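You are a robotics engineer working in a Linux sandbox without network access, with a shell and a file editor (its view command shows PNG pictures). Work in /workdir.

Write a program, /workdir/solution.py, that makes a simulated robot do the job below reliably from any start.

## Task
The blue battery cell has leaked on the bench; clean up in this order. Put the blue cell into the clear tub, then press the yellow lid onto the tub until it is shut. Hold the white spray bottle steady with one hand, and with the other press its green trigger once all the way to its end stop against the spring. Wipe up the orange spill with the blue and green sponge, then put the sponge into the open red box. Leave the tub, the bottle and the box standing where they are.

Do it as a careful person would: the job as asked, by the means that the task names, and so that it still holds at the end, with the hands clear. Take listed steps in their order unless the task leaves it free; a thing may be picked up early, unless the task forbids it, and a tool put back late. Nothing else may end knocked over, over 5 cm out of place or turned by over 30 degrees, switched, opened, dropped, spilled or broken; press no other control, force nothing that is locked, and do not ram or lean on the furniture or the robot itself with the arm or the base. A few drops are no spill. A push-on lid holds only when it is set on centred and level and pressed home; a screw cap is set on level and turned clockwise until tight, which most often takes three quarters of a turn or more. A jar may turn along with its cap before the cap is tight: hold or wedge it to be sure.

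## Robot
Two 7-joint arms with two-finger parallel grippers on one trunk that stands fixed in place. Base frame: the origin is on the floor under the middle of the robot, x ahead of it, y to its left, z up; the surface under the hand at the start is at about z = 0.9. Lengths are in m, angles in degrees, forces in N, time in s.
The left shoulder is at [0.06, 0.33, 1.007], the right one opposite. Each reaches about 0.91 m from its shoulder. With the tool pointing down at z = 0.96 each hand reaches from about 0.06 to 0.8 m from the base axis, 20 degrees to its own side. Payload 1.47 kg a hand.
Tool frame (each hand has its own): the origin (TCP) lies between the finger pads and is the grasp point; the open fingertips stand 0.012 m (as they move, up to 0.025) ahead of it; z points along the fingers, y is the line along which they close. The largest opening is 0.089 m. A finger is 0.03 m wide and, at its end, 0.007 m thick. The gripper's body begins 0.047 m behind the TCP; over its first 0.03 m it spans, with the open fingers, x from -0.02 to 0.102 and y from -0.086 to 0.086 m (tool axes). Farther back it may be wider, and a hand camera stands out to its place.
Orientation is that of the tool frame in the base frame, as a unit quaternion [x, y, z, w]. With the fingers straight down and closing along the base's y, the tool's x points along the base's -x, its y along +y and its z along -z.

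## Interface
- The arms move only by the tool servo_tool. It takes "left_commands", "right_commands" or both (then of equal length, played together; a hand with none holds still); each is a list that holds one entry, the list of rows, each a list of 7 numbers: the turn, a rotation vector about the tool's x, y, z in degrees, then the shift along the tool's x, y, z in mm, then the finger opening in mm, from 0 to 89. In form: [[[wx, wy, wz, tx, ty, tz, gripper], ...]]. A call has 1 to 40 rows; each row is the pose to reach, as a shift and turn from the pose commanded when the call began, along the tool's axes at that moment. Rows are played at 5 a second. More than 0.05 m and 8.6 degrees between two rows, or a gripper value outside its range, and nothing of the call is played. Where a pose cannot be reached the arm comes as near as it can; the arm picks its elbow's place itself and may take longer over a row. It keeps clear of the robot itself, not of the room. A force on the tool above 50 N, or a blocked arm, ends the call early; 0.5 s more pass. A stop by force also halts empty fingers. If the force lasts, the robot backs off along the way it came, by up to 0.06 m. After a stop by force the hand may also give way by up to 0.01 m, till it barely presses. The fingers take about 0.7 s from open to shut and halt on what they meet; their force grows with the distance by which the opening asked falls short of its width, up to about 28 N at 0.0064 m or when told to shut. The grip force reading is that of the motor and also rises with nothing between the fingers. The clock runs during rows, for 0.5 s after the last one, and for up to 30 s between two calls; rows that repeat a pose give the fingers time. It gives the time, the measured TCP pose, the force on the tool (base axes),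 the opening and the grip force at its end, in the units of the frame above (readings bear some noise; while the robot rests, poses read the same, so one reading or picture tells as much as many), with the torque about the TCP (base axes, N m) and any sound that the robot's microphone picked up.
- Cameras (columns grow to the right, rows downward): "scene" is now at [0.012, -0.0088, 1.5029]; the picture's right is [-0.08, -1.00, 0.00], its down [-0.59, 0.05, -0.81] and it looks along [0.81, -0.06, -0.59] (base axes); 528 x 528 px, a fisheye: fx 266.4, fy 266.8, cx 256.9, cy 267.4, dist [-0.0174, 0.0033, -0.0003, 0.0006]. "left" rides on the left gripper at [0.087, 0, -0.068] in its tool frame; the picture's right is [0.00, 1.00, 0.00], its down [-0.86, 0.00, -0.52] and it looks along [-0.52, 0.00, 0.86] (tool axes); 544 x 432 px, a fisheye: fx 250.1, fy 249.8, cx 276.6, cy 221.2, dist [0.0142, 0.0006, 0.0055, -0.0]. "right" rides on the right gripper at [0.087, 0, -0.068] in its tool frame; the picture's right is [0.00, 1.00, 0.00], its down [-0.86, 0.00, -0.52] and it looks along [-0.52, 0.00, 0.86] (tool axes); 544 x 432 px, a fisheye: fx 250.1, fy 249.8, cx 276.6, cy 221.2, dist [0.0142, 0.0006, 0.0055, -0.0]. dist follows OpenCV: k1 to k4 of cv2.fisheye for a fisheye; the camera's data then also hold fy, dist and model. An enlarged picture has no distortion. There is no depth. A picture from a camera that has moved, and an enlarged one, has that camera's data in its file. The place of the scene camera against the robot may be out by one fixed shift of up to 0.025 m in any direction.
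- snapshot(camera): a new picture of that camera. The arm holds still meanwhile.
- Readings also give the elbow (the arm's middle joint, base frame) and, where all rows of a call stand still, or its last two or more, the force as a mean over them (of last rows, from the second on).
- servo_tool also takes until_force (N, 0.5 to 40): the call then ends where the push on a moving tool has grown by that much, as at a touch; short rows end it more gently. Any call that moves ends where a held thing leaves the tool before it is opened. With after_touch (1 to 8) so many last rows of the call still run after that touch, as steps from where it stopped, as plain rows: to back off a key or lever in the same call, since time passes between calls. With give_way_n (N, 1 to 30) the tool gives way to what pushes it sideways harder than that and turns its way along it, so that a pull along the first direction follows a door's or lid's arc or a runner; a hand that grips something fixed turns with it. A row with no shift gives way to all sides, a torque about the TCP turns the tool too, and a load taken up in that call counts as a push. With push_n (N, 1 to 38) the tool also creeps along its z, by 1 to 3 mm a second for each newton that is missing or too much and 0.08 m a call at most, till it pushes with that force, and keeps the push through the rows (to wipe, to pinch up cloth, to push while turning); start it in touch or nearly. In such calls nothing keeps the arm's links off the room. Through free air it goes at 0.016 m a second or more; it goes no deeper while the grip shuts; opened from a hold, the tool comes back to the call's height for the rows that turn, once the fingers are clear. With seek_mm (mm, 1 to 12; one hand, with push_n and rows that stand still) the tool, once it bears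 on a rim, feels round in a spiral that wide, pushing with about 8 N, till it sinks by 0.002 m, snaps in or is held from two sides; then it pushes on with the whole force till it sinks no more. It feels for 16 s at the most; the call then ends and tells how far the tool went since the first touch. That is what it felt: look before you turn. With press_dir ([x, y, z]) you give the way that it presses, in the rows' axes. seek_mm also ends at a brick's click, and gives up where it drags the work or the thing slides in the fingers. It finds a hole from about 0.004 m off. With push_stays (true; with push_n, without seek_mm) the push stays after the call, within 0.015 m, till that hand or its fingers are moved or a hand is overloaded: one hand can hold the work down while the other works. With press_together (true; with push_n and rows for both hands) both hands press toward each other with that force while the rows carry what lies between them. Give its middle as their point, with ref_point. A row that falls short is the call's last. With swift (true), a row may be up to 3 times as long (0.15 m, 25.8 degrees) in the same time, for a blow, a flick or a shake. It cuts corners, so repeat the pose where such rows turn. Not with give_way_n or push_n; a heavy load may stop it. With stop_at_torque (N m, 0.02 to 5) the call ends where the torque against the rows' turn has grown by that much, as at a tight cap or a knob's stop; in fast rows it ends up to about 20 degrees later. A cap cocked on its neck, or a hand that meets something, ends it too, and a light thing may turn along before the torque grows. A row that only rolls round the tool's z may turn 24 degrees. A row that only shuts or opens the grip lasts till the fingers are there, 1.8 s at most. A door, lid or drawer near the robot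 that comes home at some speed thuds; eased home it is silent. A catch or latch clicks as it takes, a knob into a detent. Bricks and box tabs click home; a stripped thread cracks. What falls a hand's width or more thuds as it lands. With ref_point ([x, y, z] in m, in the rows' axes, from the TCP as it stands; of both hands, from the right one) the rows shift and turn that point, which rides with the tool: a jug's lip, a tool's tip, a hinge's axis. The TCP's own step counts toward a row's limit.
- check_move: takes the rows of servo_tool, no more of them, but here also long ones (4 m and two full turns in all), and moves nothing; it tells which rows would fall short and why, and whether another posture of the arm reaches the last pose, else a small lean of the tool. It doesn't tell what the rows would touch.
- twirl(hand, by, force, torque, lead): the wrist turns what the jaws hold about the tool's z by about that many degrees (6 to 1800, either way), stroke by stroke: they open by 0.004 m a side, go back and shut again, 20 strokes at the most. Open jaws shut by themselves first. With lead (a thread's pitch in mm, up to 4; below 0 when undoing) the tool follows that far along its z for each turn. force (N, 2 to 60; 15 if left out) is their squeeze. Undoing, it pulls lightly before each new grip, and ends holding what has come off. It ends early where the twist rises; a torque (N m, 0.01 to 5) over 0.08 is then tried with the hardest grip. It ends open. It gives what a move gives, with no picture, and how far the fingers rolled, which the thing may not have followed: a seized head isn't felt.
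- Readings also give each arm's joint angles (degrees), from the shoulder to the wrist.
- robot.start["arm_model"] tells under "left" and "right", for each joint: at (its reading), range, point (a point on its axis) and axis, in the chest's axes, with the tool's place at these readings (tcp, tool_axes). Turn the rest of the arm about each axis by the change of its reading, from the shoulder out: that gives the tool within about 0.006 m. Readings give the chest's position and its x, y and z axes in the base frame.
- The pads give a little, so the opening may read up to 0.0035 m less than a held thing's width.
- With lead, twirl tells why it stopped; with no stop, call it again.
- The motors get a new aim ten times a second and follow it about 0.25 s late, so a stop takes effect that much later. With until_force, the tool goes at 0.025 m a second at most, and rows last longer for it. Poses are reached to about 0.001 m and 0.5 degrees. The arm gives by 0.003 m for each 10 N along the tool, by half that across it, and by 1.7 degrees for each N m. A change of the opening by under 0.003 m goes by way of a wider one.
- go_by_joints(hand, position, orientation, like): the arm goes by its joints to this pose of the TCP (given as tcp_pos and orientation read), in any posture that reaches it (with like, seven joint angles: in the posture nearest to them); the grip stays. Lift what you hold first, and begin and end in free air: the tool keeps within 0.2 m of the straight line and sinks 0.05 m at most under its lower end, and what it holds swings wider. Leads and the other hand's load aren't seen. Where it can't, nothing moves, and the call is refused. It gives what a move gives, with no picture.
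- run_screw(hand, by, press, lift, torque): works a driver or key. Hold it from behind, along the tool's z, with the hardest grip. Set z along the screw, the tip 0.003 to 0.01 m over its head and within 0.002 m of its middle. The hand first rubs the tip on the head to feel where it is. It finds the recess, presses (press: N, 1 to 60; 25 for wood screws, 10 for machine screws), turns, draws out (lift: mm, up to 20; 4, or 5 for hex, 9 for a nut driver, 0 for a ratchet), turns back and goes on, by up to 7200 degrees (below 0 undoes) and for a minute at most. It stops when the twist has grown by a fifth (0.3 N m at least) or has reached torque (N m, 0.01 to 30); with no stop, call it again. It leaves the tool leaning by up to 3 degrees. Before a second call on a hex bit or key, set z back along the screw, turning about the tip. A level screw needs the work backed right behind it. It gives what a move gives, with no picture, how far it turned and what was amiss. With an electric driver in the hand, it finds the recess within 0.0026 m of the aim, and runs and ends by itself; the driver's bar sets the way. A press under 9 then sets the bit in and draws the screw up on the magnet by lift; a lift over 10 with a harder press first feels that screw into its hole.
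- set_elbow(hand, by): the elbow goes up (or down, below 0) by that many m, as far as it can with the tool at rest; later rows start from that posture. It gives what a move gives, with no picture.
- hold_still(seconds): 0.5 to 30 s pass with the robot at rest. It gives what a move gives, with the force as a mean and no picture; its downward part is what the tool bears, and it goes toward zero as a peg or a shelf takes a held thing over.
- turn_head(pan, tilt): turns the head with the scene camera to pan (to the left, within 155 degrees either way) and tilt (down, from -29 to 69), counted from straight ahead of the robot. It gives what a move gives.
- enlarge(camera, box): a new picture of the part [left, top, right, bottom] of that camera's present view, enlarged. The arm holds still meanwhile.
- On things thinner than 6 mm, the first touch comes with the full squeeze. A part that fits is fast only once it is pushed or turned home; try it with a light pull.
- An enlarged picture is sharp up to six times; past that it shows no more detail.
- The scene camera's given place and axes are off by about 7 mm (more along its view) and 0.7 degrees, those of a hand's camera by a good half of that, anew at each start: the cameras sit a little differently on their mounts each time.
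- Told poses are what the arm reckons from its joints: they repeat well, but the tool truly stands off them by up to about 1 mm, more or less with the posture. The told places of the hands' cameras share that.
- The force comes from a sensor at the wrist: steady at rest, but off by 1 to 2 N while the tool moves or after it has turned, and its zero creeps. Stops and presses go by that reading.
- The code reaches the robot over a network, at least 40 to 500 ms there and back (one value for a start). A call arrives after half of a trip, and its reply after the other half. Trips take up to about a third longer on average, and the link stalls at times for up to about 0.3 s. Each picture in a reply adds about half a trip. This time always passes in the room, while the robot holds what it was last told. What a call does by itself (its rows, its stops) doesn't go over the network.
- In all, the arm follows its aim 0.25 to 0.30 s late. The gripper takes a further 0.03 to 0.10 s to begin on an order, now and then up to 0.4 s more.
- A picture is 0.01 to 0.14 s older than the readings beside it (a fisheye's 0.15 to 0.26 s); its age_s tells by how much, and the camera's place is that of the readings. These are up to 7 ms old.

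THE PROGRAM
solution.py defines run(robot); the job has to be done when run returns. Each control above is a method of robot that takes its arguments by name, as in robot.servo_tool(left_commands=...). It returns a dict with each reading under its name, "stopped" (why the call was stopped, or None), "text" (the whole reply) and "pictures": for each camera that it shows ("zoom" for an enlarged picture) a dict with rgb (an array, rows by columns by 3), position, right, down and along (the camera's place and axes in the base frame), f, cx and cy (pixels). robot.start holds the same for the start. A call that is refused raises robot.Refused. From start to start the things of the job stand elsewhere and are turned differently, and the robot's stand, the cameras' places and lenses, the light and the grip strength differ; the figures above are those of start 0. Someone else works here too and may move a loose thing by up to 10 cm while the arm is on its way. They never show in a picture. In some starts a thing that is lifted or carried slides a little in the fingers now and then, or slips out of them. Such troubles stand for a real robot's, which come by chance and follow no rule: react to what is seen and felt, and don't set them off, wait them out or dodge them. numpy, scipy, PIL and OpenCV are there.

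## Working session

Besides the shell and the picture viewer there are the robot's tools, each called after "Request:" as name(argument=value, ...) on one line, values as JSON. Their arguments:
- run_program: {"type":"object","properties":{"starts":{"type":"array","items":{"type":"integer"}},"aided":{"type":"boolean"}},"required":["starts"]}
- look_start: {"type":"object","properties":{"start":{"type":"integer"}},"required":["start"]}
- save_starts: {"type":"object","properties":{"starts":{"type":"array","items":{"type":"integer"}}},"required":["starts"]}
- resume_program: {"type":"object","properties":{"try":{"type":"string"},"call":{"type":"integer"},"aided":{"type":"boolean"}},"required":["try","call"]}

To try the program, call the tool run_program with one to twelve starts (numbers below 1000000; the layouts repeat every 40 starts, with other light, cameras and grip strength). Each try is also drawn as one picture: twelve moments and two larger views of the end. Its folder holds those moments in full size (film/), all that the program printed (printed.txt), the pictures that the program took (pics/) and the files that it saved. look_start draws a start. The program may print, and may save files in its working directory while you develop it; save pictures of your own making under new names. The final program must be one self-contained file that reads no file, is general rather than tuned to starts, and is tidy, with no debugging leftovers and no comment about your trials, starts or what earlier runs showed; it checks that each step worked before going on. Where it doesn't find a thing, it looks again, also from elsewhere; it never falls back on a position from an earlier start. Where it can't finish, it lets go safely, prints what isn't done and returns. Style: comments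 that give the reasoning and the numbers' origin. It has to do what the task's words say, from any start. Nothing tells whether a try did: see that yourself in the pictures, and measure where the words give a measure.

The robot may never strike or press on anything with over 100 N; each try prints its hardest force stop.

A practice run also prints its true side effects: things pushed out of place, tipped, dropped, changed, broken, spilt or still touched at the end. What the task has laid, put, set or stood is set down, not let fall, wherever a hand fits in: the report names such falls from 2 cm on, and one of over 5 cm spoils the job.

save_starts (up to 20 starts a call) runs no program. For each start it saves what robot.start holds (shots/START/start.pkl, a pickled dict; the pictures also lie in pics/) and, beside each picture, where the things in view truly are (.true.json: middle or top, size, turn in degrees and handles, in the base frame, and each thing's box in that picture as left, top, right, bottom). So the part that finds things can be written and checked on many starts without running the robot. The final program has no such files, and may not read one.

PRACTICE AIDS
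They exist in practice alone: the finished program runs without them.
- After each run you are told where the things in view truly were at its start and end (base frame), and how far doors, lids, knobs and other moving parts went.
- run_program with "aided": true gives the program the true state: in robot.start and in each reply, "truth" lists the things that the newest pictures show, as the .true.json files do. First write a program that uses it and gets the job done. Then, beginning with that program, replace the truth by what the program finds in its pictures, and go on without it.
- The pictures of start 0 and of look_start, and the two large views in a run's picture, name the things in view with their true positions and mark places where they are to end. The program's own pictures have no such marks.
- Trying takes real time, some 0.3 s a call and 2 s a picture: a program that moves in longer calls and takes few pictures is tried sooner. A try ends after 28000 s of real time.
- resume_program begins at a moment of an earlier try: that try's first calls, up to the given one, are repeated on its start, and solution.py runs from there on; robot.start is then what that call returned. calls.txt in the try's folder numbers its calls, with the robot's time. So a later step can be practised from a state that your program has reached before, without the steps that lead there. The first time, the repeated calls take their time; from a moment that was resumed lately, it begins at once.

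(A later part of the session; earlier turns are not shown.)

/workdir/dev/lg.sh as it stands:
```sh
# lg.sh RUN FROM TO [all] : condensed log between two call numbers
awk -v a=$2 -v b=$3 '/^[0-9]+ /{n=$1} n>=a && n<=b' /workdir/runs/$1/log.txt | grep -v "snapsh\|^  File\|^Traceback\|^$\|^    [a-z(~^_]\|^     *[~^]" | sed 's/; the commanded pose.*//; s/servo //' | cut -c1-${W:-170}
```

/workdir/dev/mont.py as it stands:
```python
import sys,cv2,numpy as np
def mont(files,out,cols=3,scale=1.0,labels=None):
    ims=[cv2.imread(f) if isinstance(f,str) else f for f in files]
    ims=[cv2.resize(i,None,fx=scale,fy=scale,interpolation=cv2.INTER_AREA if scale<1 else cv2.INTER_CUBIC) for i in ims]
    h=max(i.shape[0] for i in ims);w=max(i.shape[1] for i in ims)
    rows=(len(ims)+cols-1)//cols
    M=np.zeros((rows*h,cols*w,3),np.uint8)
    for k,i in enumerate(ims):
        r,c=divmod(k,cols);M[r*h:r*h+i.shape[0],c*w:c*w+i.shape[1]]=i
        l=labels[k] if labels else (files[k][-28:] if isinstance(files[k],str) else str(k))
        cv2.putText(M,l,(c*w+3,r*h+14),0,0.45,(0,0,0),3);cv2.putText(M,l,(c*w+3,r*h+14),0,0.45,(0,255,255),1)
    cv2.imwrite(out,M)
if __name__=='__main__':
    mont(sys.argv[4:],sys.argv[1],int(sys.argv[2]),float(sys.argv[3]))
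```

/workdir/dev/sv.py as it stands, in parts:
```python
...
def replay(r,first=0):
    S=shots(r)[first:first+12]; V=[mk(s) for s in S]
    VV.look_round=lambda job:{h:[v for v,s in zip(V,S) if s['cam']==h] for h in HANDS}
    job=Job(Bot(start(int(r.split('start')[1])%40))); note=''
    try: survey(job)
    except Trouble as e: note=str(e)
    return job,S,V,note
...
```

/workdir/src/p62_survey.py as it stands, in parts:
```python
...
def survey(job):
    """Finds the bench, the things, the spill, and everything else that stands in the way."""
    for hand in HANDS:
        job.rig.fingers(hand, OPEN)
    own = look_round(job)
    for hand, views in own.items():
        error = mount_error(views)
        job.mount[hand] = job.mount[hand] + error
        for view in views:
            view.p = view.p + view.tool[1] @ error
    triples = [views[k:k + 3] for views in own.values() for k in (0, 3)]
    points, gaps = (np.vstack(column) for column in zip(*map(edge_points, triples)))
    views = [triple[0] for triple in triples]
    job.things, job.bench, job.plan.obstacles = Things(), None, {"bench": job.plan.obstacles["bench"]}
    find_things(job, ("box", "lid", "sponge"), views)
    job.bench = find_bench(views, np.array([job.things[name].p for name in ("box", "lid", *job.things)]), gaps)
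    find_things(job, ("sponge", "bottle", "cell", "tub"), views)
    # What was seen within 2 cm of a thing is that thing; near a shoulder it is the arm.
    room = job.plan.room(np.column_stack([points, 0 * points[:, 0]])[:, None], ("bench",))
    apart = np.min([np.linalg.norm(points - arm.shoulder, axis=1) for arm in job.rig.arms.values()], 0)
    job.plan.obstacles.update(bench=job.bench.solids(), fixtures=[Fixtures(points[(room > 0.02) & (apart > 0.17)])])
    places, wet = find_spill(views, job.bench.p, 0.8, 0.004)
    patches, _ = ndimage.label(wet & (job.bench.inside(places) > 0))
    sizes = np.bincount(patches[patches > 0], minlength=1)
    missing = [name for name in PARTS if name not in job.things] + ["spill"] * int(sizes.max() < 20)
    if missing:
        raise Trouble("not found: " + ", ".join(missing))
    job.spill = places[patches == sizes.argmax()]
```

```bash
cd /workdir; sh dev/lg.sh 018_start0 77 108 | grep -v go_by; echo ...; sh dev/lg.sh 018_start0 165 186 | grep -v go_by;  echo ...; sh dev/lg.sh 018_start0 338 361 | grep -v go_by; echo ...; sh dev/lg.sh 018_start0 420 440
```

```text
   note cell [ 0.6814 -0.2971  0.9364] -60 up [-0. -0.  1.] err [1. 2. 0.] -60
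   spot cell 17 True q 0.50
== shut_the_tub cpu 31
78 r 129.9 [0.6199, -0.2673, 1.1087] F [0.2, -0.2, -0.1] w 0.0281 0.0  
   note tub [ 0.6705 -0.2905  0.9   ] 0 up [0. 0. 1.] err [1. 1. 0.] 0
   find tub [18] 0.02 True q 0.66
81 r 133.6 [0.7947, -0.1887, 1.0089] F [0.4, -0.3, 0.3] w 0.0281 0.0  
   note lid [ 0.881  -0.1983  0.9   ] 0 up [0. 0. 1.] err [1. 2. 0.] 0
   spot lid 19 True q 0.94
84 r 136.8 [0.7946, -0.1892, 1.0085] F [0.1, -0.1, 0.1] w 0.0 22.9  
85 r 139.0 [0.8503, -0.1761, 0.9788] F [0.0, -0.2, 0.0] w 0.0 22.2  
87 r 142.0 [0.8901, -0.2074, 0.9863] F [0.1, -0.2, -0.1] w 0.0 22.7  
   note lid [ 0.8799 -0.1981  0.9   ] 0 up [0. 0. 1.] err [-0.  2.  0.] 0
   spot lid 20 True q 0.95
91 r 145.1 [0.8897, -0.2069, 0.986] F [0.1, -0.1, -0.1] w 0.0 22.0  
92 r 147.3 [0.8894, -0.2075, 0.9519] F [0.1, -0.1, 0.1] w 0.0 22.4  
93 r 149.6 [0.8896, -0.2072, 0.9365] F [-0.3, 0.0, 0.9] w 0.0 22.2  stopped in row 9 (right hand): the force on the tool changed by as much as was asked
94 r 151.0 [0.89, -0.2066, 0.9361] F [-2.8, -0.8, 8.8] w 0.0 20.8  
95 r 155.2 [0.714, -0.0901, 0.936] F [3.3, -2.0, 11.8] w 0.0 22.0  
      moved tub lid [0.881, -0.2, 0.905] -> [0.712, -0.086, 0.905] tilt 0 yaw 90.0 
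96 r 156.3 [0.7093, -0.0874, 0.9753] F [-0.1, 0.1, -0.2] w 0.0 22.6  
      moved tub lid [0.712, -0.086, 0.905] -> [0.709, -0.085, 0.905] tilt 0 yaw 90.0 
   note lid [ 0.701  -0.0783  0.9   ] 0 up [0. 0. 1.] err [-8.  7.  0.] 0
97 r 159.2 [0.6476, -0.0513, 1.0138] F [-0.2, 0.0, 0.0] w 0.0 22.0  
98 r 160.3 [0.6476, -0.0511, 1.0135] F [0.0, 0.1, 0.1] w 0.0 21.7  
99 r 161.4 [0.6472, -0.0507, 1.0137] F [-0.3, -0.2, -0.2] w 0.0 22.3  
100 r 162.4 [0.6469, -0.0498, 1.0134] F [-0.3, 0.0, -0.2] w 0.0 22.2  
101 r 163.4 [0.6468, -0.0503, 1.0134] F [0.0, 0.2, -0.1] w 0.0 22.2  
102 r 165.2 [0.6466, -0.0501, 1.0143] F [-0.3, 0.0, -0.2] w 0.0 22.1  
103 r 166.2 [0.6485, -0.0513, 1.0145] F [-0.1, 0.0, 0.0] w 0.0 22.1  
104 r 167.2 [0.6484, -0.0518, 1.0155] F [0.0, -0.1, -0.1] w 0.0 22.0  
105 r 168.2 [0.648, -0.0519, 1.0156] F [-0.2, 0.0, -0.1] w 0.0 22.1  
106 r 169.2 [0.6475, -0.0482, 1.0138] F [0.0, 0.2, -0.2] w 0.0 22.0  
107 r 170.2 [0.6474, -0.0485, 1.0142] F [0.0, 0.1, -0.1] w 0.0 22.2  
108 r 171.2 [0.6472, -0.0484, 1.0144] F [0.2, -0.1, 0.0] w 0.0 22.7  
<run_path>.Trouble: the right hand finds no way to a viewpoint
...
   note lid [ 0.7091 -0.083   0.9   ] 0 up [0. 0. 1.] err [ 0.  2. -0.] 0
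   spot lid 34 True q 0.64
167 r 260.4 [0.6488, -0.0839, 1.025] F [-0.1, -0.1, 0.1] w 0.0 22.2  
168 r 262.3 [0.7314, -0.0881, 0.986] F [-0.2, 0.1, 0.0] w 0.0 22.6  
   note lid [ 0.7086 -0.0831  0.9   ] 0 up [0. 0. 1.] err [-0.  2. -0.] 0
   spot lid 35 True q 0.96
171 r 264.3 [0.7314, -0.0878, 0.9863] F [-0.1, 0.1, 0.2] w 0.0 22.0  
172 r 266.5 [0.7314, -0.0883, 0.951] F [0.1, -0.3, 0.1] w 0.0 21.9  
173 r 268.6 [0.7313, -0.0883, 0.9376] F [-0.3, 0.1, 0.5] w 0.0 22.2  stopped in row 8 (right hand): the force on the tool changed by as much as was asked
174 r 270.0 [0.7316, -0.0884, 0.9373] F [-0.9, -0.4, 8.9] w 0.0 22.0  
175 r 273.8 [0.556, -0.0293, 0.9371] F [2.7, 0.3, 8.5] w 0.0 22.5  
      moved tub lid [0.71, -0.085, 0.905] -> [0.542, -0.027, 0.905] tilt 0 yaw 90.0 
176 r 274.8 [0.5527, -0.0286, 0.9789] F [0.2, 0.2, -0.2] w 0.0 22.7  
   note lid [ 0.5291 -0.023   0.9   ] 0 up [0. 0. 1.] err [-12.   4.  -0.] 0
177 r 277.1 [0.4762, -0.0506, 1.0176] F [0.3, 0.0, 0.0] w 0.0 22.5  
   note lid [ 0.5402 -0.0244  0.9   ] 0 up [0. 0. 1.] err [-1.  3. -0.] 0
   spot lid 36 True q 0.78
180 r 280.6 [0.4764, -0.0506, 1.0176] F [0.0, 0.2, 0.0] w 0.0698 0.0  
181 r 284.0 [0.606, -0.0069, 0.9825] F [-0.1, 0.4, -0.2] w 0.0698 0.0  
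   note lid [ 0.5404 -0.0249  0.9   ] 0 up [0. 0. 1.] err [-1.  2. -0.] 0
   spot lid 37 True q 0.97
184 r 286.6 [0.6062, -0.0083, 0.9329] F [0.3, 0.4, -0.2] w 0.0698 0.0  
185 r 288.1 [0.606, -0.0081, 0.9186] F [-0.3, -0.4, 1.0] w 0.0706 0.1  stopped in row 1 (right hand): the force on the tool changed by as much as was asked
<run_path>.Trouble: stopped in row 1 (right hand): the force on the tool changed by as much as was asked
...
338 r 540.0 [0.6766, -0.3042, 1.07] F [0.1, -0.1, 0.1] w 0.0 22.8  
== spray cpu 58
339 r 545.5 [0.2186, -0.5426, 1.3108] F [0.3, -0.2, 0.0] w 0.0 23.0  
341 r 547.9 [0.16, -0.5005, 1.3199] F [-0.3, -0.2, 0.1] w 0.0 23.0  
343 l 553.9 [0.7456, 0.3183, 1.2238] F [-1.1, 0.3, -0.6] w 0.0889 0.1  
   note bottle [0.8221 0.2669 0.9   ] 78 up [0. 0. 1.] err [2. 1. 0.] -3
   spot bottle 61 True q 0.70
347 l 558.8 [0.7027, 0.3391, 1.2743] F [-1.5, 0.4, -0.1] w 0.0889 0.0  
348 l 562.2 [0.7536, 0.3416, 1.1029] F [-3.2, 0.5, -1.2] w 0.0889 0.0  
350 l 565.7 [0.7524, 0.3873, 1.1211] F [-4.2, 0.7, -2.1] w 0.0889 0.1  
   note bottle [0.8233 0.2655 0.9   ] 83 up [0. 0. 1.] err [ 3. -0.  0.] 2
   spot bottle 62 True q 0.74
   note bottle [0.8833 0.0855 0.9   ] 83 up [0. 0. 1.] err [  63. -180.    0.] 2
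   note bottle [0.8233 0.2655 0.9   ] 83 up [0. 0. 1.] err [ 3. -0.  0.] 2
   note bottle [0.8833 0.0555 0.9   ] 83 up [0. 0. 1.] err [  63. -210.    0.] 2
   note bottle [0.8233 0.2655 0.9   ] 83 up [0. 0. 1.] err [ 3. -0.  0.] 2
   note bottle [0.8833 0.0255 0.9   ] 83 up [0. 0. 1.] err [  63. -240.    0.] 2
   note bottle [0.8233 0.2655 0.9   ] 83 up [0. 0. 1.] err [ 3. -0.  0.] 2
354 l 576.3 [0.7526, 0.3875, 1.1203] F [-3.8, 0.7, -2.2] w 0.0499 0.1  
355 l 580.7 [0.7341, 0.4472, 1.027] F [-1.8, -0.1, -1.0] w 0.0499 0.0  
357 l 586.6 [0.7426, 0.374, 1.1904] F [1.1, -0.2, 1.0] w 0.0499 0.1  
358 l 588.2 [0.7402, 0.2652, 1.1218] F [1.5, 0.3, 1.0] w 0.0499 0.0   the left wrist leant on something, up to 7 N
   note bottle [0.8344 0.2684 0.9   ] 114 up [0. 0. 1.] err [14.  3.  0.] 33
   spot bottle 63 True q 0.53
<run_path>.Trouble: the left hand finds no way to the bottle
...
420 r 678.7 [0.2855, -0.4772, 1.3347] F [0.2, 0.1, -0.1] w 0.0 22.4  
421 go_by r 679.9 [0.2854, -0.4779, 1.3339] F [0.0, 0.1, 0.0] w 0.0 22.6 0.0 
422 r 681.5 [0.1602, -0.4999, 1.3194] F [0.2, 0.1, 0.1] w 0.0 22.5  
423 l 684.9 [0.7229, 0.3203, 1.2011] F [-3.0, -0.7, -2.2] w 0.0499 0.0  
   note bottle [0.8252 0.2657 0.9   ] 86 up [0. 0. 1.] err [5. 0. 0.] 5
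   spot bottle 76 True q 0.69
426 l 692.0 [0.7226, 0.2136, 1.2007] F [-2.2, -0.1, -1.9] w 0.0499 0.1  
   note bottle [0.8241 0.2671 0.9   ] 85 up [0. 0. 1.] err [4. 2. 0.] 4
   spot bottle 77 True q 0.68
   note bottle [0.8841 0.0871 0.9   ] 85 up [0. 0. 1.] err [  64. -178.    0.] 4
   note bottle [0.8241 0.2671 0.9   ] 85 up [0. 0. 1.] err [4. 2. 0.] 4
   note bottle [0.8841 0.0571 0.9   ] 85 up [0. 0. 1.] err [  64. -208.    0.] 4
   note bottle [0.8241 0.2671 0.9   ] 85 up [0. 0. 1.] err [4. 2. 0.] 4
   note bottle [0.8841 0.0271 0.9   ] 85 up [0. 0. 1.] err [  64. -238.    0.] 4
   note bottle [0.8241 0.2671 0.9   ] 85 up [0. 0. 1.] err [4. 2. 0.] 4
   note bottle [ 0.8841 -0.0029  0.9   ] 85 up [0. 0. 1.] err [  64. -268.    0.] 4
   note bottle [0.8241 0.2671 0.9   ] 85 up [0. 0. 1.] err [4. 2. 0.] 4
429 l 704.2 [0.7226, 0.2139, 1.2006] F [-2.3, -0.2, -1.6] w 0.0499 0.0  
430 l 707.1 [0.7394, 0.3153, 1.1279] F [-2.3, 0.4, -1.6] w 0.0499 0.0  
431 go_by l 708.2 [0.7396, 0.3172, 1.1278] F [-2.2, 0.5, -1.1] w 0.0499 0.0 1.0 
432 l 709.7 [0.74, 0.3962, 1.0804] F [-2.1, 0.5, -1.2] w 0.0499 0.0  
433 go_by l 710.9 [0.7391, 0.3961, 1.0806] F [-2.3, 0.5, -1.0] w 0.0499 0.1 1.0 
434 l 712.5 [0.7319, 0.4608, 1.0547] F [-2.2, 0.7, -1.1] w 0.0499 0.1  
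435 go_by l 713.8 [0.7317, 0.4607, 1.0562] F [-2.2, 0.8, -1.2] w 0.0499 0.0 1.0 
436 l 715.6 [0.7223, 0.5055, 1.0813] F [-2.3, 0.1, -1.7] w 0.0499 0.1  
437 go_by l 717.1 [0.7221, 0.5056, 1.0818] F [-2.5, 0.9, -1.5] w 0.0499 0.0 0.0 
438 l 718.7 [0.7094, 0.5199, 1.1373] F [-2.8, 1.2, -1.9] w 0.0499 0.1  
439 l 722.6 [0.7417, 0.3808, 1.1368] F [-3.4, 1.5, -1.8] w 0.0499 0.1  stopped in row 13 (left hand): the arm was blocked (hand on something outside)
      moved contact arm [0.524, 0.25, 1.075] -> [0.524, 0.25, 1.075] tilt None yaw None 107.7
<run_path>.Trouble: stopped in row 13 (left hand): the arm was blocked (hand on something outside)
```

```bash
cd /workdir; W=330 sh dev/lg.sh 018_start0 96 104; grep -n "^9[6-9] \|^10[0-4] " runs/018_start0/log.txt | cut -c1-300 | head -3;  sed -n 95,104p runs/018_start0/calls.txt | cut -c1-300; echo; sh dev/lg.sh 018_start0 500 520; cat dev/sv.py
```

```text
96 r 156.3 [0.7093, -0.0874, 0.9753] F [-0.1, 0.1, -0.2] w 0.0 22.6  
      moved tub lid [0.712, -0.086, 0.905] -> [0.709, -0.085, 0.905] tilt 0 yaw 90.0 
   note lid [ 0.701  -0.0783  0.9   ] 0 up [0. 0. 1.] err [-8.  7.  0.] 0
97 r 159.2 [0.6476, -0.0513, 1.0138] F [-0.2, 0.0, 0.0] w 0.0 22.0  
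98 r 160.3 [0.6476, -0.0511, 1.0135] F [0.0, 0.1, 0.1] w 0.0 21.7  
99 r 161.4 [0.6472, -0.0507, 1.0137] F [-0.3, -0.2, -0.2] w 0.0 22.3  
100 r 162.4 [0.6469, -0.0498, 1.0134] F [-0.3, 0.0, -0.2] w 0.0 22.2  
101 r 163.4 [0.6468, -0.0503, 1.0134] F [0.0, 0.2, -0.1] w 0.0 22.2  
102 r 165.2 [0.6466, -0.0501, 1.0143] F [-0.3, 0.0, -0.2] w 0.0 22.1  
103 r 166.2 [0.6485, -0.0513, 1.0145] F [-0.1, 0.0, 0.0] w 0.0 22.1  
104 r 167.2 [0.6484, -0.0518, 1.0155] F [0.0, -0.1, -0.1] w 0.0 22.0  
125:96 servo r 156.3 [0.7093, -0.0874, 0.9753] F [-0.1, 0.1, -0.2] w 0.0 22.6  
128:97 servo r 159.2 [0.6476, -0.0513, 1.0138] F [-0.2, 0.0, 0.0] w 0.0 22.0  
129:98 servo r 160.3 [0.6476, -0.0511, 1.0135] F [0.0, 0.1, 0.1] w 0.0 21.7  
95 155.2 s servo_tool
96 156.3 s servo_tool
97 159.2 s servo_tool
98 160.3 s servo_tool
99 161.4 s servo_tool
100 162.4 s servo_tool
101 163.4 s servo_tool
102 165.2 s servo_tool
103 166.2 s servo_tool
104 167.2 s servo_tool

   note bottle [0.8237 0.2671 0.9   ] 85 up [0. 0. 1.] err [3. 2. 0.] 4
   spot bottle 91 True q 0.69
   note bottle [0.8837 0.0871 0.9   ] 85 up [0. 0. 1.] err [  63. -178.    0.] 4
   note bottle [0.8237 0.2671 0.9   ] 85 up [0. 0. 1.] err [3. 2. 0.] 4
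   note bottle [0.8837 0.0571 0.9   ] 85 up [0. 0. 1.] err [  63. -208.    0.] 4
   note bottle [0.8237 0.2671 0.9   ] 85 up [0. 0. 1.] err [3. 2. 0.] 4
   note bottle [0.8837 0.0271 0.9   ] 85 up [0. 0. 1.] err [  63. -238.    0.] 4
   note bottle [0.8237 0.2671 0.9   ] 85 up [0. 0. 1.] err [3. 2. 0.] 4
502 l 833.4 [0.7235, 0.2162, 1.2008] F [-2.4, -0.1, -1.4] w 0.0499 0.1   hardest press of base, trunk or arm so far: 56 N stops so far: 1
503 l 835.8 [0.75, 0.2978, 1.1103] F [-2.6, 0.2, -1.4] w 0.0499 0.0   hardest press of base, trunk or arm so far: 56 N stops so far: 1
504 go_by l 837.0 [0.7496, 0.2971, 1.1092] F [-2.5, 0.0, -1.4] w 0.0499 0.0 1.0  hardest press of base, trunk or arm so far: 56 N stops so far: 1
505 l 838.6 [0.7586, 0.3425, 1.0607] F [-2.7, 0.1, -1.6] w 0.0499 0.1   hardest press of base, trunk or arm so far: 56 N stops so far: 1
506 go_by l 839.8 [0.7592, 0.3422, 1.0601] F [-2.7, 0.4, -1.7] w 0.0499 0.0 1.0  hardest press of base, trunk or arm so far: 56 N stops so far: 1
507 l 841.4 [0.7641, 0.3604, 1.0557] F [-3.0, 0.5, -1.8] w 0.0499 0.0   hardest press of base, trunk or arm so far: 56 N stops so far: 1
508 go_by l 842.6 [0.7644, 0.36, 1.0553] F [-2.9, 0.2, -2.0] w 0.0499 0.0 1.0  hardest press of base, trunk or arm so far: 56 N stops so far: 1
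509 l 846.2 [0.7329, 0.3108, 1.2175] F [-3.8, 1.2, -2.0] w 0.0499 0.0   hardest press of base, trunk or arm so far: 56 N stops so far: 1
510 go_by l 848.3 [0.7324, 0.3112, 1.2168] F [-3.8, 1.3, -1.9] w 0.0499 0.0 3.0  hardest press of base, trunk or arm so far: 56 N stops so far: 1
511 l 850.5 [0.7424, 0.2643, 1.1228] F [-3.7, 1.2, -1.7] w 0.0499 0.0   the left wrist leant on something, up to 8 N hardest press of base, trunk or arm so far: 56 N stop
      moved contact arm [0.524, 0.25, 1.075] -> [0.524, 0.25, 1.075] tilt None yaw None 108.0
512 go_by l 851.7 [0.7415, 0.2632, 1.1192] F [-3.7, 1.3, -2.2] w 0.0499 0.1 0.0  the left wrist leant on something, up to 20 N hardest press of base, trunk or arm so far:
   note bottle [0.8234 0.2671 0.9   ] 83 up [0. 0. 1.] err [3. 2. 0.] 2
   spot bottle 92 True q 0.70
515 l 853.9 [0.7412, 0.2663, 1.1211] F [-3.7, 0.9, -1.9] w 0.0499 0.0   the left wrist leant on something, up to 12 N hardest press of base, trunk or arm so far: 56 N sto
516 l 857.2 [0.8125, 0.2778, 1.1226] F [-0.4, 0.0, 0.2] w 0.0499 0.4   the left wrist leant on something, up to 38 N hardest press of base, trunk or arm so far: 56 N stop
      moved spray bottle [0.821, 0.27, 1.035] -> [0.84, 0.268, 1.036] tilt 8 yaw -99.0 
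      moved spray bottle trigger [0.827, 0.307, 1.125] -> [0.857, 0.303, 1.126] tilt None yaw None -0.0
      moved sprung contact pin [0.535, 0.25, 1.075] -> [0.569, 0.25, 1.065] tilt None yaw None -0.0
      moved contact arm [0.524, 0.25, 1.075] -> [0.561, 0.25, 1.072] tilt None yaw None 62.6
517 l 858.4 [0.8128, 0.2792, 1.122] F [-0.2, 0.7, 0.1] w 0.0 18.7   the left wrist leant on something, up to 29 N hardest press of base, trunk or arm so far: 56 N stops s
      moved spray bottle [0.84, 0.268, 1.036] -> [0.836, 0.265, 1.037] tilt 7 yaw -99.0 
      moved spray bottle trigger [0.857, 0.303, 1.126] -> [0.851, 0.298, 1.127] tilt None yaw None -0.0
      moved contact arm [0.561, 0.25, 1.072] -> [0.561, 0.25, 1.072] tilt None yaw None 62.4
518 l 860.0 [0.8133, 0.2786, 1.122] F [-0.5, 0.1, -0.2] w 0.0499 0.0   the left wrist leant on something, up to 28 N hardest press of base, trunk or arm so far: 56 N stop
      moved spray bottle [0.836, 0.265, 1.037] -> [0.84, 0.267, 1.037] tilt 8 yaw -98.0 
      moved spray bottle trigger [0.851, 0.298, 1.127] -> [0.857, 0.302, 1.126] tilt None yaw None -0.0
      moved contact arm [0.561, 0.25, 1.072] -> [0.562, 0.25, 1.072] tilt None yaw None 62.0
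519 l 861.6 [0.7412, 0.2651, 1.1222] F [0.2, 0.2, 0.0] w 0.0499 0.0   the left wrist leant on something, up to 40 N hardest press of base, trunk or arm so far: 56 N stops
      moved spray bottle [0.84, 0.267, 1.037] -> [0.821, 0.27, 1.035] tilt 0 yaw -98.0 
      moved spray bottle trigger [0.857, 0.302, 1.126] -> [0.826, 0.306, 1.125] tilt None yaw None -0.0
      moved sprung contact pin [0.569, 0.25, 1.064] -> [0.535, 0.25, 1.075] tilt None yaw None -0.0
      moved contact arm [0.562, 0.25, 1.072] -> [0.524, 0.25, 1.075] tilt None yaw None 108.0
<run_path>.Trouble: the fingers did not close on the bottle's head
# replay of the survey on logged pictures: python3 sv.py run...
from v import *
import traceback,v as VV
def err(t,T): return f"{np.round(1000*(t.p-T.p)[:2]).astype(int)}"+(f"{wrap(azimuth(t.R[:,0])-azimuth(T.R[:,0]),180 if t.name=='sponge' else 360):+.0f}" if t.name in('box','bottle','sponge') else '')
class Bot:
    def __init__(s,st): s.start=st
Rig.fingers=lambda *a:0
Q={}
_s=search
def search(name,views,prior):
    r=_s(name,views,prior); Q[name]=r[1]; return r
_t=find_tub
def find_tub(*a):
    r=_t(*a); Q['tub']=r[1]; return r
VV.search=search; VV.find_tub=find_tub
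def replay(r,first=0):
    S=shots(r)[first:first+12]; V=[mk(s) for s in S]
    VV.look_round=lambda job:{h:[v for v,s in zip(V,S) if s['cam']==h] for h in HANDS}
    job=Job(Bot(start(int(r.split('start')[1])%40))); note=''
    try: survey(job)
    except Trouble as e: note=str(e)
    return job,S,V,note
if __name__=='__main__':
  for r in sys.argv[1:]:
    t0=time.time(); job,S,V,note=replay(r); T=S[-1]['truth']
    print(r,*[f"{k} {err(t,true_thing(k,T[NAMES[k]])) if NAMES[k] in T else ''} q{Q[k]:.2f} |" for k,t in job.things.items()],note,{k:round(float(q),2) for k,q in Q.items() if k not in job.things} or '',f'{time.time()-t0:.0f}s',flush=True)
```

```bash
cd /workdir; sh dev/lg.sh 018_start21 416 424; echo ...; sh dev/lg.sh 018_start21 505 515; echo ...; sh dev/lg.sh 018_start21 593 600; echo ...; sh dev/lg.sh 018_start21 680 687; grep -h "leant\|blocked" runs/018_*/log.txt | grep -v Trouble | wc -l;  grep "leant\|blocked\|short\|reach" runs/018_*/log.txt | grep -v "Trouble\|File\|self\.\|job\." | sed 's/runs.018_start//; s/.log.txt//; s/F \[.*\] w [0-9. ]*//' | cut -c1-220
```

```text
416 r 722.6 [0.8187, -0.4415, 1.0738] F [0.1, 0.4, -0.2] w 0.0 22.9  
== spray cpu 61
417 r 725.4 [0.6466, -0.5073, 1.1495] F [-0.1, 0.4, 0.0] w 0.0 22.9  
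418 go_by r 726.6 [0.6472, -0.508, 1.1483] F [0.2, 0.6, -0.3] w 0.0 23.3 0.0 
419 r 730.6 [0.1596, -0.5015, 1.3197] F [-0.1, -1.3, 2.3] w 0.0 23.0  
420 go_by r 731.6 [0.1606, -0.5001, 1.3201] F [0.2, -1.1, 2.0] w 0.0 22.5 0.0 
421 l 735.9 [0.584, 0.2652, 1.1839] F [2.8, 1.4, 2.0] w 0.0 21.4  
422 go_by l 737.7 [0.5831, 0.2625, 1.1839] F [2.1, 1.3, 1.7] w 0.0 21.7 1.0 
423 l 739.5 [0.6375, 0.2669, 1.165] F [3.1, 1.7, 1.7] w 0.0 22.2  stopped in row 6 (left hand): the arm was blocked (upper arm on something outside)
<run_path>.Trouble: stopped in row 6 (left hand): the arm was blocked (upper arm on something outside)
...
   spot bottle 96 False q 0.76
507 r 884.2 [0.6388, 0.192, 1.1709] F [-0.1, -6.5, 5.3] w 0.0497 0.1   hardest press of base, trunk or arm so far: 45 N stops so far: 1
508 r 887.6 [0.7068, 0.193, 1.1536] F [-0.1, 0.0, -0.1] w 0.0497 0.0   hardest press of base, trunk or arm so far: 45 N stops so far: 1
509 r 888.9 [0.7069, 0.1926, 1.1524] F [0.3, -0.9, -0.1] w 0.0239 27.7   hardest press of base, trunk or arm so far: 45 N stops so far: 1
      moved spray bottle trigger [0.77, 0.189, 1.125] -> [0.771, 0.193, 1.125] tilt None yaw None -0.0
510 l 889.8 [0.1598, 0.5001, 1.3203] F [0.8, 0.4, 0.1] w 0.0 21.9   hardest press of base, trunk or arm so far: 45 N stops so far: 1
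511 l 898.3 [0.7474, 0.332, 1.5183] F [4.9, 2.2, 2.4] w 0.0 22.3   hardest press of base, trunk or arm so far: 45 N stops so far: 1
512 go_by l 900.1 [0.7478, 0.3303, 1.5165] F [4.8, 2.1, 2.4] w 0.0 21.9 4.0 stopped (left hand): the arm was blocked (upper arm on something outside)
513 r 901.4 [0.7067, 0.1925, 1.1524] F [-0.1, -0.1, -0.1] w 0.0497 0.0   the left upper arm leant on something, up to 5 N hardest press of base, trunk or arm so far: 45 N
514 r 903.1 [0.6395, 0.191, 1.17] F [0.0, 0.3, 0.0] w 0.0497 0.0   the left upper arm leant on something, up to 9 N hardest press of base, trunk or arm so far: 45 N stops
<run_path>.Trouble: stopped (left hand): the arm was blocked (upper arm on something outside)
...
593 r 1057.7 [0.7073, 0.1906, 1.1526] F [0.6, 0.3, 0.6] w 0.0239 28.1   hardest press of base, trunk or arm so far: 45 N stops so far: 2
594 l 1058.6 [0.1599, 0.4998, 1.3203] F [0.7, 0.3, 0.4] w 0.0 21.6   hardest press of base, trunk or arm so far: 45 N stops so far: 2
595 l 1060.1 [0.2487, 0.5106, 1.3277] F [1.7, 0.7, 1.6] w 0.0 21.9   hardest press of base, trunk or arm so far: 45 N stops so far: 2
596 go_by l 1061.3 [0.2482, 0.5106, 1.3273] F [1.7, 0.5, 1.0] w 0.0 22.4 1.0  hardest press of base, trunk or arm so far: 45 N stops so far: 2
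597 l 1068.9 [0.7679, 0.3116, 1.2] F [3.9, 2.7, 1.3] w 0.0 22.0  stopped in row 35 (left hand): the arm was blocked
598 r 1070.2 [0.707, 0.1908, 1.1529] F [0.0, -0.1, 0.1] w 0.0497 0.0   the left upper arm leant on something, up to 35 N hardest press of base, trunk or arm so far: 45 N 
599 r 1072.6 [0.6396, 0.1884, 1.1697] F [-0.1, 0.2, -0.2] w 0.0497 0.2   the left upper arm leant on something, up to 37 N hardest press of base, trunk or arm so far: 45 
<run_path>.Trouble: stopped in row 35 (left hand): the arm was blocked
...
680 r 1227.0 [0.7067, 0.19, 1.1521] F [-0.5, -0.4, -0.1] w 0.0239 28.4   hardest press of base, trunk or arm so far: 45 N stops so far: 3
681 l 1227.8 [0.1598, 0.4999, 1.3198] F [1.2, 0.5, 0.1] w 0.0 22.4   hardest press of base, trunk or arm so far: 45 N stops so far: 3
682 l 1229.5 [0.2524, 0.506, 1.3196] F [2.2, 1.0, 1.1] w 0.0 21.6   hardest press of base, trunk or arm so far: 45 N stops so far: 3
683 go_by l 1230.7 [0.2519, 0.5061, 1.3191] F [2.0, 0.4, 0.7] w 0.0 21.8 0.0  hardest press of base, trunk or arm so far: 45 N stops so far: 3
684 l 1238.9 [0.7852, 0.287, 1.122] F [3.8, 2.9, 0.8] w 0.0 22.4  stopped in row 37 (left hand): the arm was blocked
685 r 1240.0 [0.7064, 0.1899, 1.1524] F [-0.1, 0.0, -0.2] w 0.0497 0.0   the left upper arm leant on something, up to 23 N hardest press of base, trunk or arm so far: 45 
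686 r 1241.8 [0.6392, 0.1851, 1.1699] F [0.0, 0.1, -0.2] w 0.0497 0.1   the left upper arm leant on something, up to 10 N hardest press of base, trunk or arm so far: 45 N
<run_path>.Trouble: stopped in row 37 (left hand): the arm was blocked
38
0:358 servo l 588.2 [0.7402, 0.2652, 1.1218] the left wrist leant on something, up to 7 N
0:    carry_bottle(job, within_reach(job))
0:362 servo l 595.1 [0.4083, 0.5636, 1.4627] the left wrist leant on something, up to 6 N
0:439 servo l 722.6 [0.7417, 0.3808, 1.1368] stopped in row 13 (left hand): the arm was blocked (hand on something outside); the commanded pose is now the measured o the left wrist leant on something, up to 57 N hardest 
0:    carry_bottle(job, within_reach(job))
0:511 servo l 850.5 [0.7424, 0.2643, 1.1228] the left wrist leant on something, up to 8 N hardest press of base, trunk or arm so far: 56 N stops so far: 1
0:512 go_by l 851.7 [0.7415, 0.2632, 1.1192] the left wrist leant on something, up to 20 N hardest press of base, trunk or arm so far: 56 N stops so far: 1
0:515 servo l 853.9 [0.7412, 0.2663, 1.1211] the left wrist leant on something, up to 12 N hardest press of base, trunk or arm so far: 56 N stops so far: 1
0:516 servo l 857.2 [0.8125, 0.2778, 1.1226] the left wrist leant on something, up to 38 N hardest press of base, trunk or arm so far: 56 N stops so far: 1
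0:517 servo l 858.4 [0.8128, 0.2792, 1.122] the left wrist leant on something, up to 29 N hardest press of base, trunk or arm so far: 56 N stops so far: 1
0:518 servo l 860.0 [0.8133, 0.2786, 1.122] the left wrist leant on something, up to 28 N hardest press of base, trunk or arm so far: 56 N stops so far: 1
0:519 servo l 861.6 [0.7412, 0.2651, 1.1222] the left wrist leant on something, up to 40 N hardest press of base, trunk or arm so far: 56 N stops so far: 1
0:    carry_bottle(job, within_reach(job))
0:521 servo l 871.5 [0.3503, 0.5718, 1.4357] the left wrist leant on something, up to 8 N hardest press of base, trunk or arm so far: 56 N stops so far: 1
0:590 servo l 984.9 [0.7418, 0.2629, 1.1222] the left wrist leant on something, up to 8 N hardest press of base, trunk or arm so far: 56 N stops so far: 1
0:593 servo l 986.9 [0.7401, 0.262, 1.1214] the left wrist leant on something, up to 13 N hardest press of base, trunk or arm so far: 56 N stops so far: 1
0:594 servo l 990.3 [0.8115, 0.2729, 1.1221] the left wrist leant on something, up to 34 N hardest press of base, trunk or arm so far: 56 N stops so far: 1
0:595 servo l 991.5 [0.8118, 0.2724, 1.1223] the left wrist leant on something, up to 26 N hardest press of base, trunk or arm so far: 56 N stops so far: 1
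0:596 servo l 992.6 [0.8115, 0.2735, 1.123] the left wrist leant on something, up to 27 N hardest press of base, trunk or arm so far: 56 N stops so far: 1
0:597 servo l 994.2 [0.7405, 0.2623, 1.1231] the left wrist leant on something, up to 36 N hardest press of base, trunk or arm so far: 56 N stops so far: 1
0:    carry_bottle(job, within_reach(job))
0:599 servo l 1004.6 [0.3334, 0.5859, 1.424] the left wrist leant on something, up to 8 N hardest press of base, trunk or arm so far: 56 N stops so far: 1
0:668 servo l 1120.5 [0.7418, 0.2626, 1.1219] the left wrist leant on something, up to 5 N hardest press of base, trunk or arm so far: 56 N stops so far: 1
0:669 go_by l 1122.3 [0.7411, 0.2615, 1.1204] the left wrist leant on something, up to 42 N hardest press of base, trunk or arm so far: 56 N stops so far: 1
0:672 servo l 1124.5 [0.7428, 0.2656, 1.121] the left wrist leant on something, up to 16 N hardest press of base, trunk or arm so far: 56 N stops so far: 1
0:673 servo l 1127.8 [0.8132, 0.2749, 1.1243] the left wrist leant on something, up to 40 N hardest press of base, trunk or arm so far: 56 N stops so far: 1
0:674 servo l 1129.0 [0.8133, 0.2757, 1.1232] the left wrist leant on something, up to 30 N hardest press of base, trunk or arm so far: 56 N stops so far: 1
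0:675 servo l 1130.2 [0.8137, 0.2756, 1.1242] the left wrist leant on something, up to 31 N hardest press of base, trunk or arm so far: 56 N stops so far: 1
0:676 servo l 1131.8 [0.7427, 0.2647, 1.1217] the left wrist leant on something, up to 42 N hardest press of base, trunk or arm so far: 56 N stops so far: 1
0:    carry_bottle(job, within_reach(job))
0:677 servo l 1140.2 [0.3458, 0.5691, 1.4181] the left wrist leant on something, up to 8 N hardest press of base, trunk or arm so far: 56 N stops so far: 1
21:423 servo l 739.5 [0.6375, 0.2669, 1.165] stopped in row 6 (left hand): the arm was blocked (upper arm on something outside); the commanded pose is now the measur the left upper arm leant on something, up to 49 N hard
21:425 servo l 744.5 [0.3538, 0.374, 1.3123] the left upper arm leant on something, up to 34 N hardest press of base, trunk or arm so far: 45 N stops so far: 1
21:512 go_by l 900.1 [0.7478, 0.3303, 1.5165] stopped (left hand): the arm was blocked (upper arm on something outside); the commanded pose is now the measured one the left upper arm leant on something, up to 13 N hardes
21:513 servo r 901.4 [0.7067, 0.1925, 1.1524] the left upper arm leant on something, up to 5 N hardest press of base, trunk or arm so far: 45 N stops so far: 2
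21:514 servo r 903.1 [0.6395, 0.191, 1.17] the left upper arm leant on something, up to 9 N hardest press of base, trunk or arm so far: 45 N stops so far: 2
21:597 servo l 1068.9 [0.7679, 0.3116, 1.2] stopped in row 35 (left hand): the arm was blocked; the commanded pose is now the measured one the left upper arm leant on something, up to 38 N hardest press of base, trunk or
21:598 servo r 1070.2 [0.707, 0.1908, 1.1529] the left upper arm leant on something, up to 35 N hardest press of base, trunk or arm so far: 45 N stops so far: 3
21:599 servo r 1072.6 [0.6396, 0.1884, 1.1697] the left upper arm leant on something, up to 37 N hardest press of base, trunk or arm so far: 45 N stops so far: 3
21:601 servo l 1082.6 [0.1606, 0.4996, 1.3196] the left upper arm leant on something, up to 29 N hardest press of base, trunk or arm so far: 45 N stops so far: 3
21:684 servo l 1238.9 [0.7852, 0.287, 1.122] stopped in row 37 (left hand): the arm was blocked; the commanded pose is now the measured one the left upper arm leant on something, up to 28 N hardest press of base, trunk o
21:685 servo r 1240.0 [0.7064, 0.1899, 1.1524] the left upper arm leant on something, up to 23 N hardest press of base, trunk or arm so far: 45 N stops so far: 4
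21:686 servo r 1241.8 [0.6392, 0.1851, 1.1699] the left upper arm leant on something, up to 10 N hardest press of base, trunk or arm so far: 45 N stops so far: 4
6:209 servo l 420.9 [0.2392, -0.3691, 1.1327] left hand out of reach, approached as far as the arm can: row 14 (row 14: the arm would meet the other arm; short by 0.005 m and 1.0 degrees)
6:219 servo l 466.3 [0.2387, -0.3705, 1.129] left hand out of reach, approached as far as the arm can: row 1 (row 1: the arm would meet the other arm; short by 0.029 m and 0.0 degrees)
6:220 servo l 469.4 [0.2387, -0.3705, 1.129] left hand out of reach, approached as far as the arm can: row 1 (row 1: the arm would meet the other arm; short by 0.011 m and 5.0 degrees)
```

```bash
cd /workdir/dev; export OMP_NUM_THREADS=1 OPENBLAS_NUM_THREADS=1; cat > f1.py <<'E'
from sv import *
def hmap(job):
    F=job.plan.obstacles['fixtures'][0]; filled=F.field<1e-6
    return np.where(filled.any(-1),F.LOW[2]+0.01*filled.sum(-1),0.8)
def draw(job,extra=()):
    H=hmap(job); im=cv2.applyColorMap(np.clip((H-0.85)/0.5*255,0,255).astype(np.uint8),cv2.COLORMAP_JET); im[H<0.85]=255
    im=cv2.resize(im,None,fx=4,fy=4,interpolation=cv2.INTER_NEAREST)
    px=lambda p:(int((p[1]+1.3)*400),int((p[0]+0.3)*400))
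    b=job.bench; C=[b.p+b.R@[sx*b.half[0],sy*b.half[1],0] for sx,sy in((1,1),(1,-1),(-1,-1),(-1,1))]
    cv2.polylines(im,[np.array([px(c) for c in C])],True,(0,0,0),1)
    for k,t in job.things.items(): cv2.circle(im,px(t.p),10,(0,0,0),1)
    for a in ARMS.values(): cv2.circle(im,px(a.shoulder),28,(0,0,0),2)
    for p in extra: cv2.drawMarker(im,px(p),(255,0,255),0,14,2)
    return im[::-1,::-1].copy()
if __name__=='__main__':
    r=sys.argv[1]; job,S,V,note=replay(r)
    cv2.imwrite(f'/tmp/h_{r}.png',draw(job))
    pickle.dump(dict(H=hmap(job),field=job.plan.obstacles['fixtures'][0].field),open(f'/tmp/h_{r}.pkl','wb'))
    mont([S[i]['file'] for i in (0,3,6,9)],f'/tmp/p_{r}.png',2,1.0)
E
(python3 f1.py 018_start0 &); python3 f1.py 018_start21; sleep 3; python3 mont.py /tmp/m.png 1 1.0 /tmp/h_018_start0.png /tmp/h_018_start21.png
```

```text
(no output)
```

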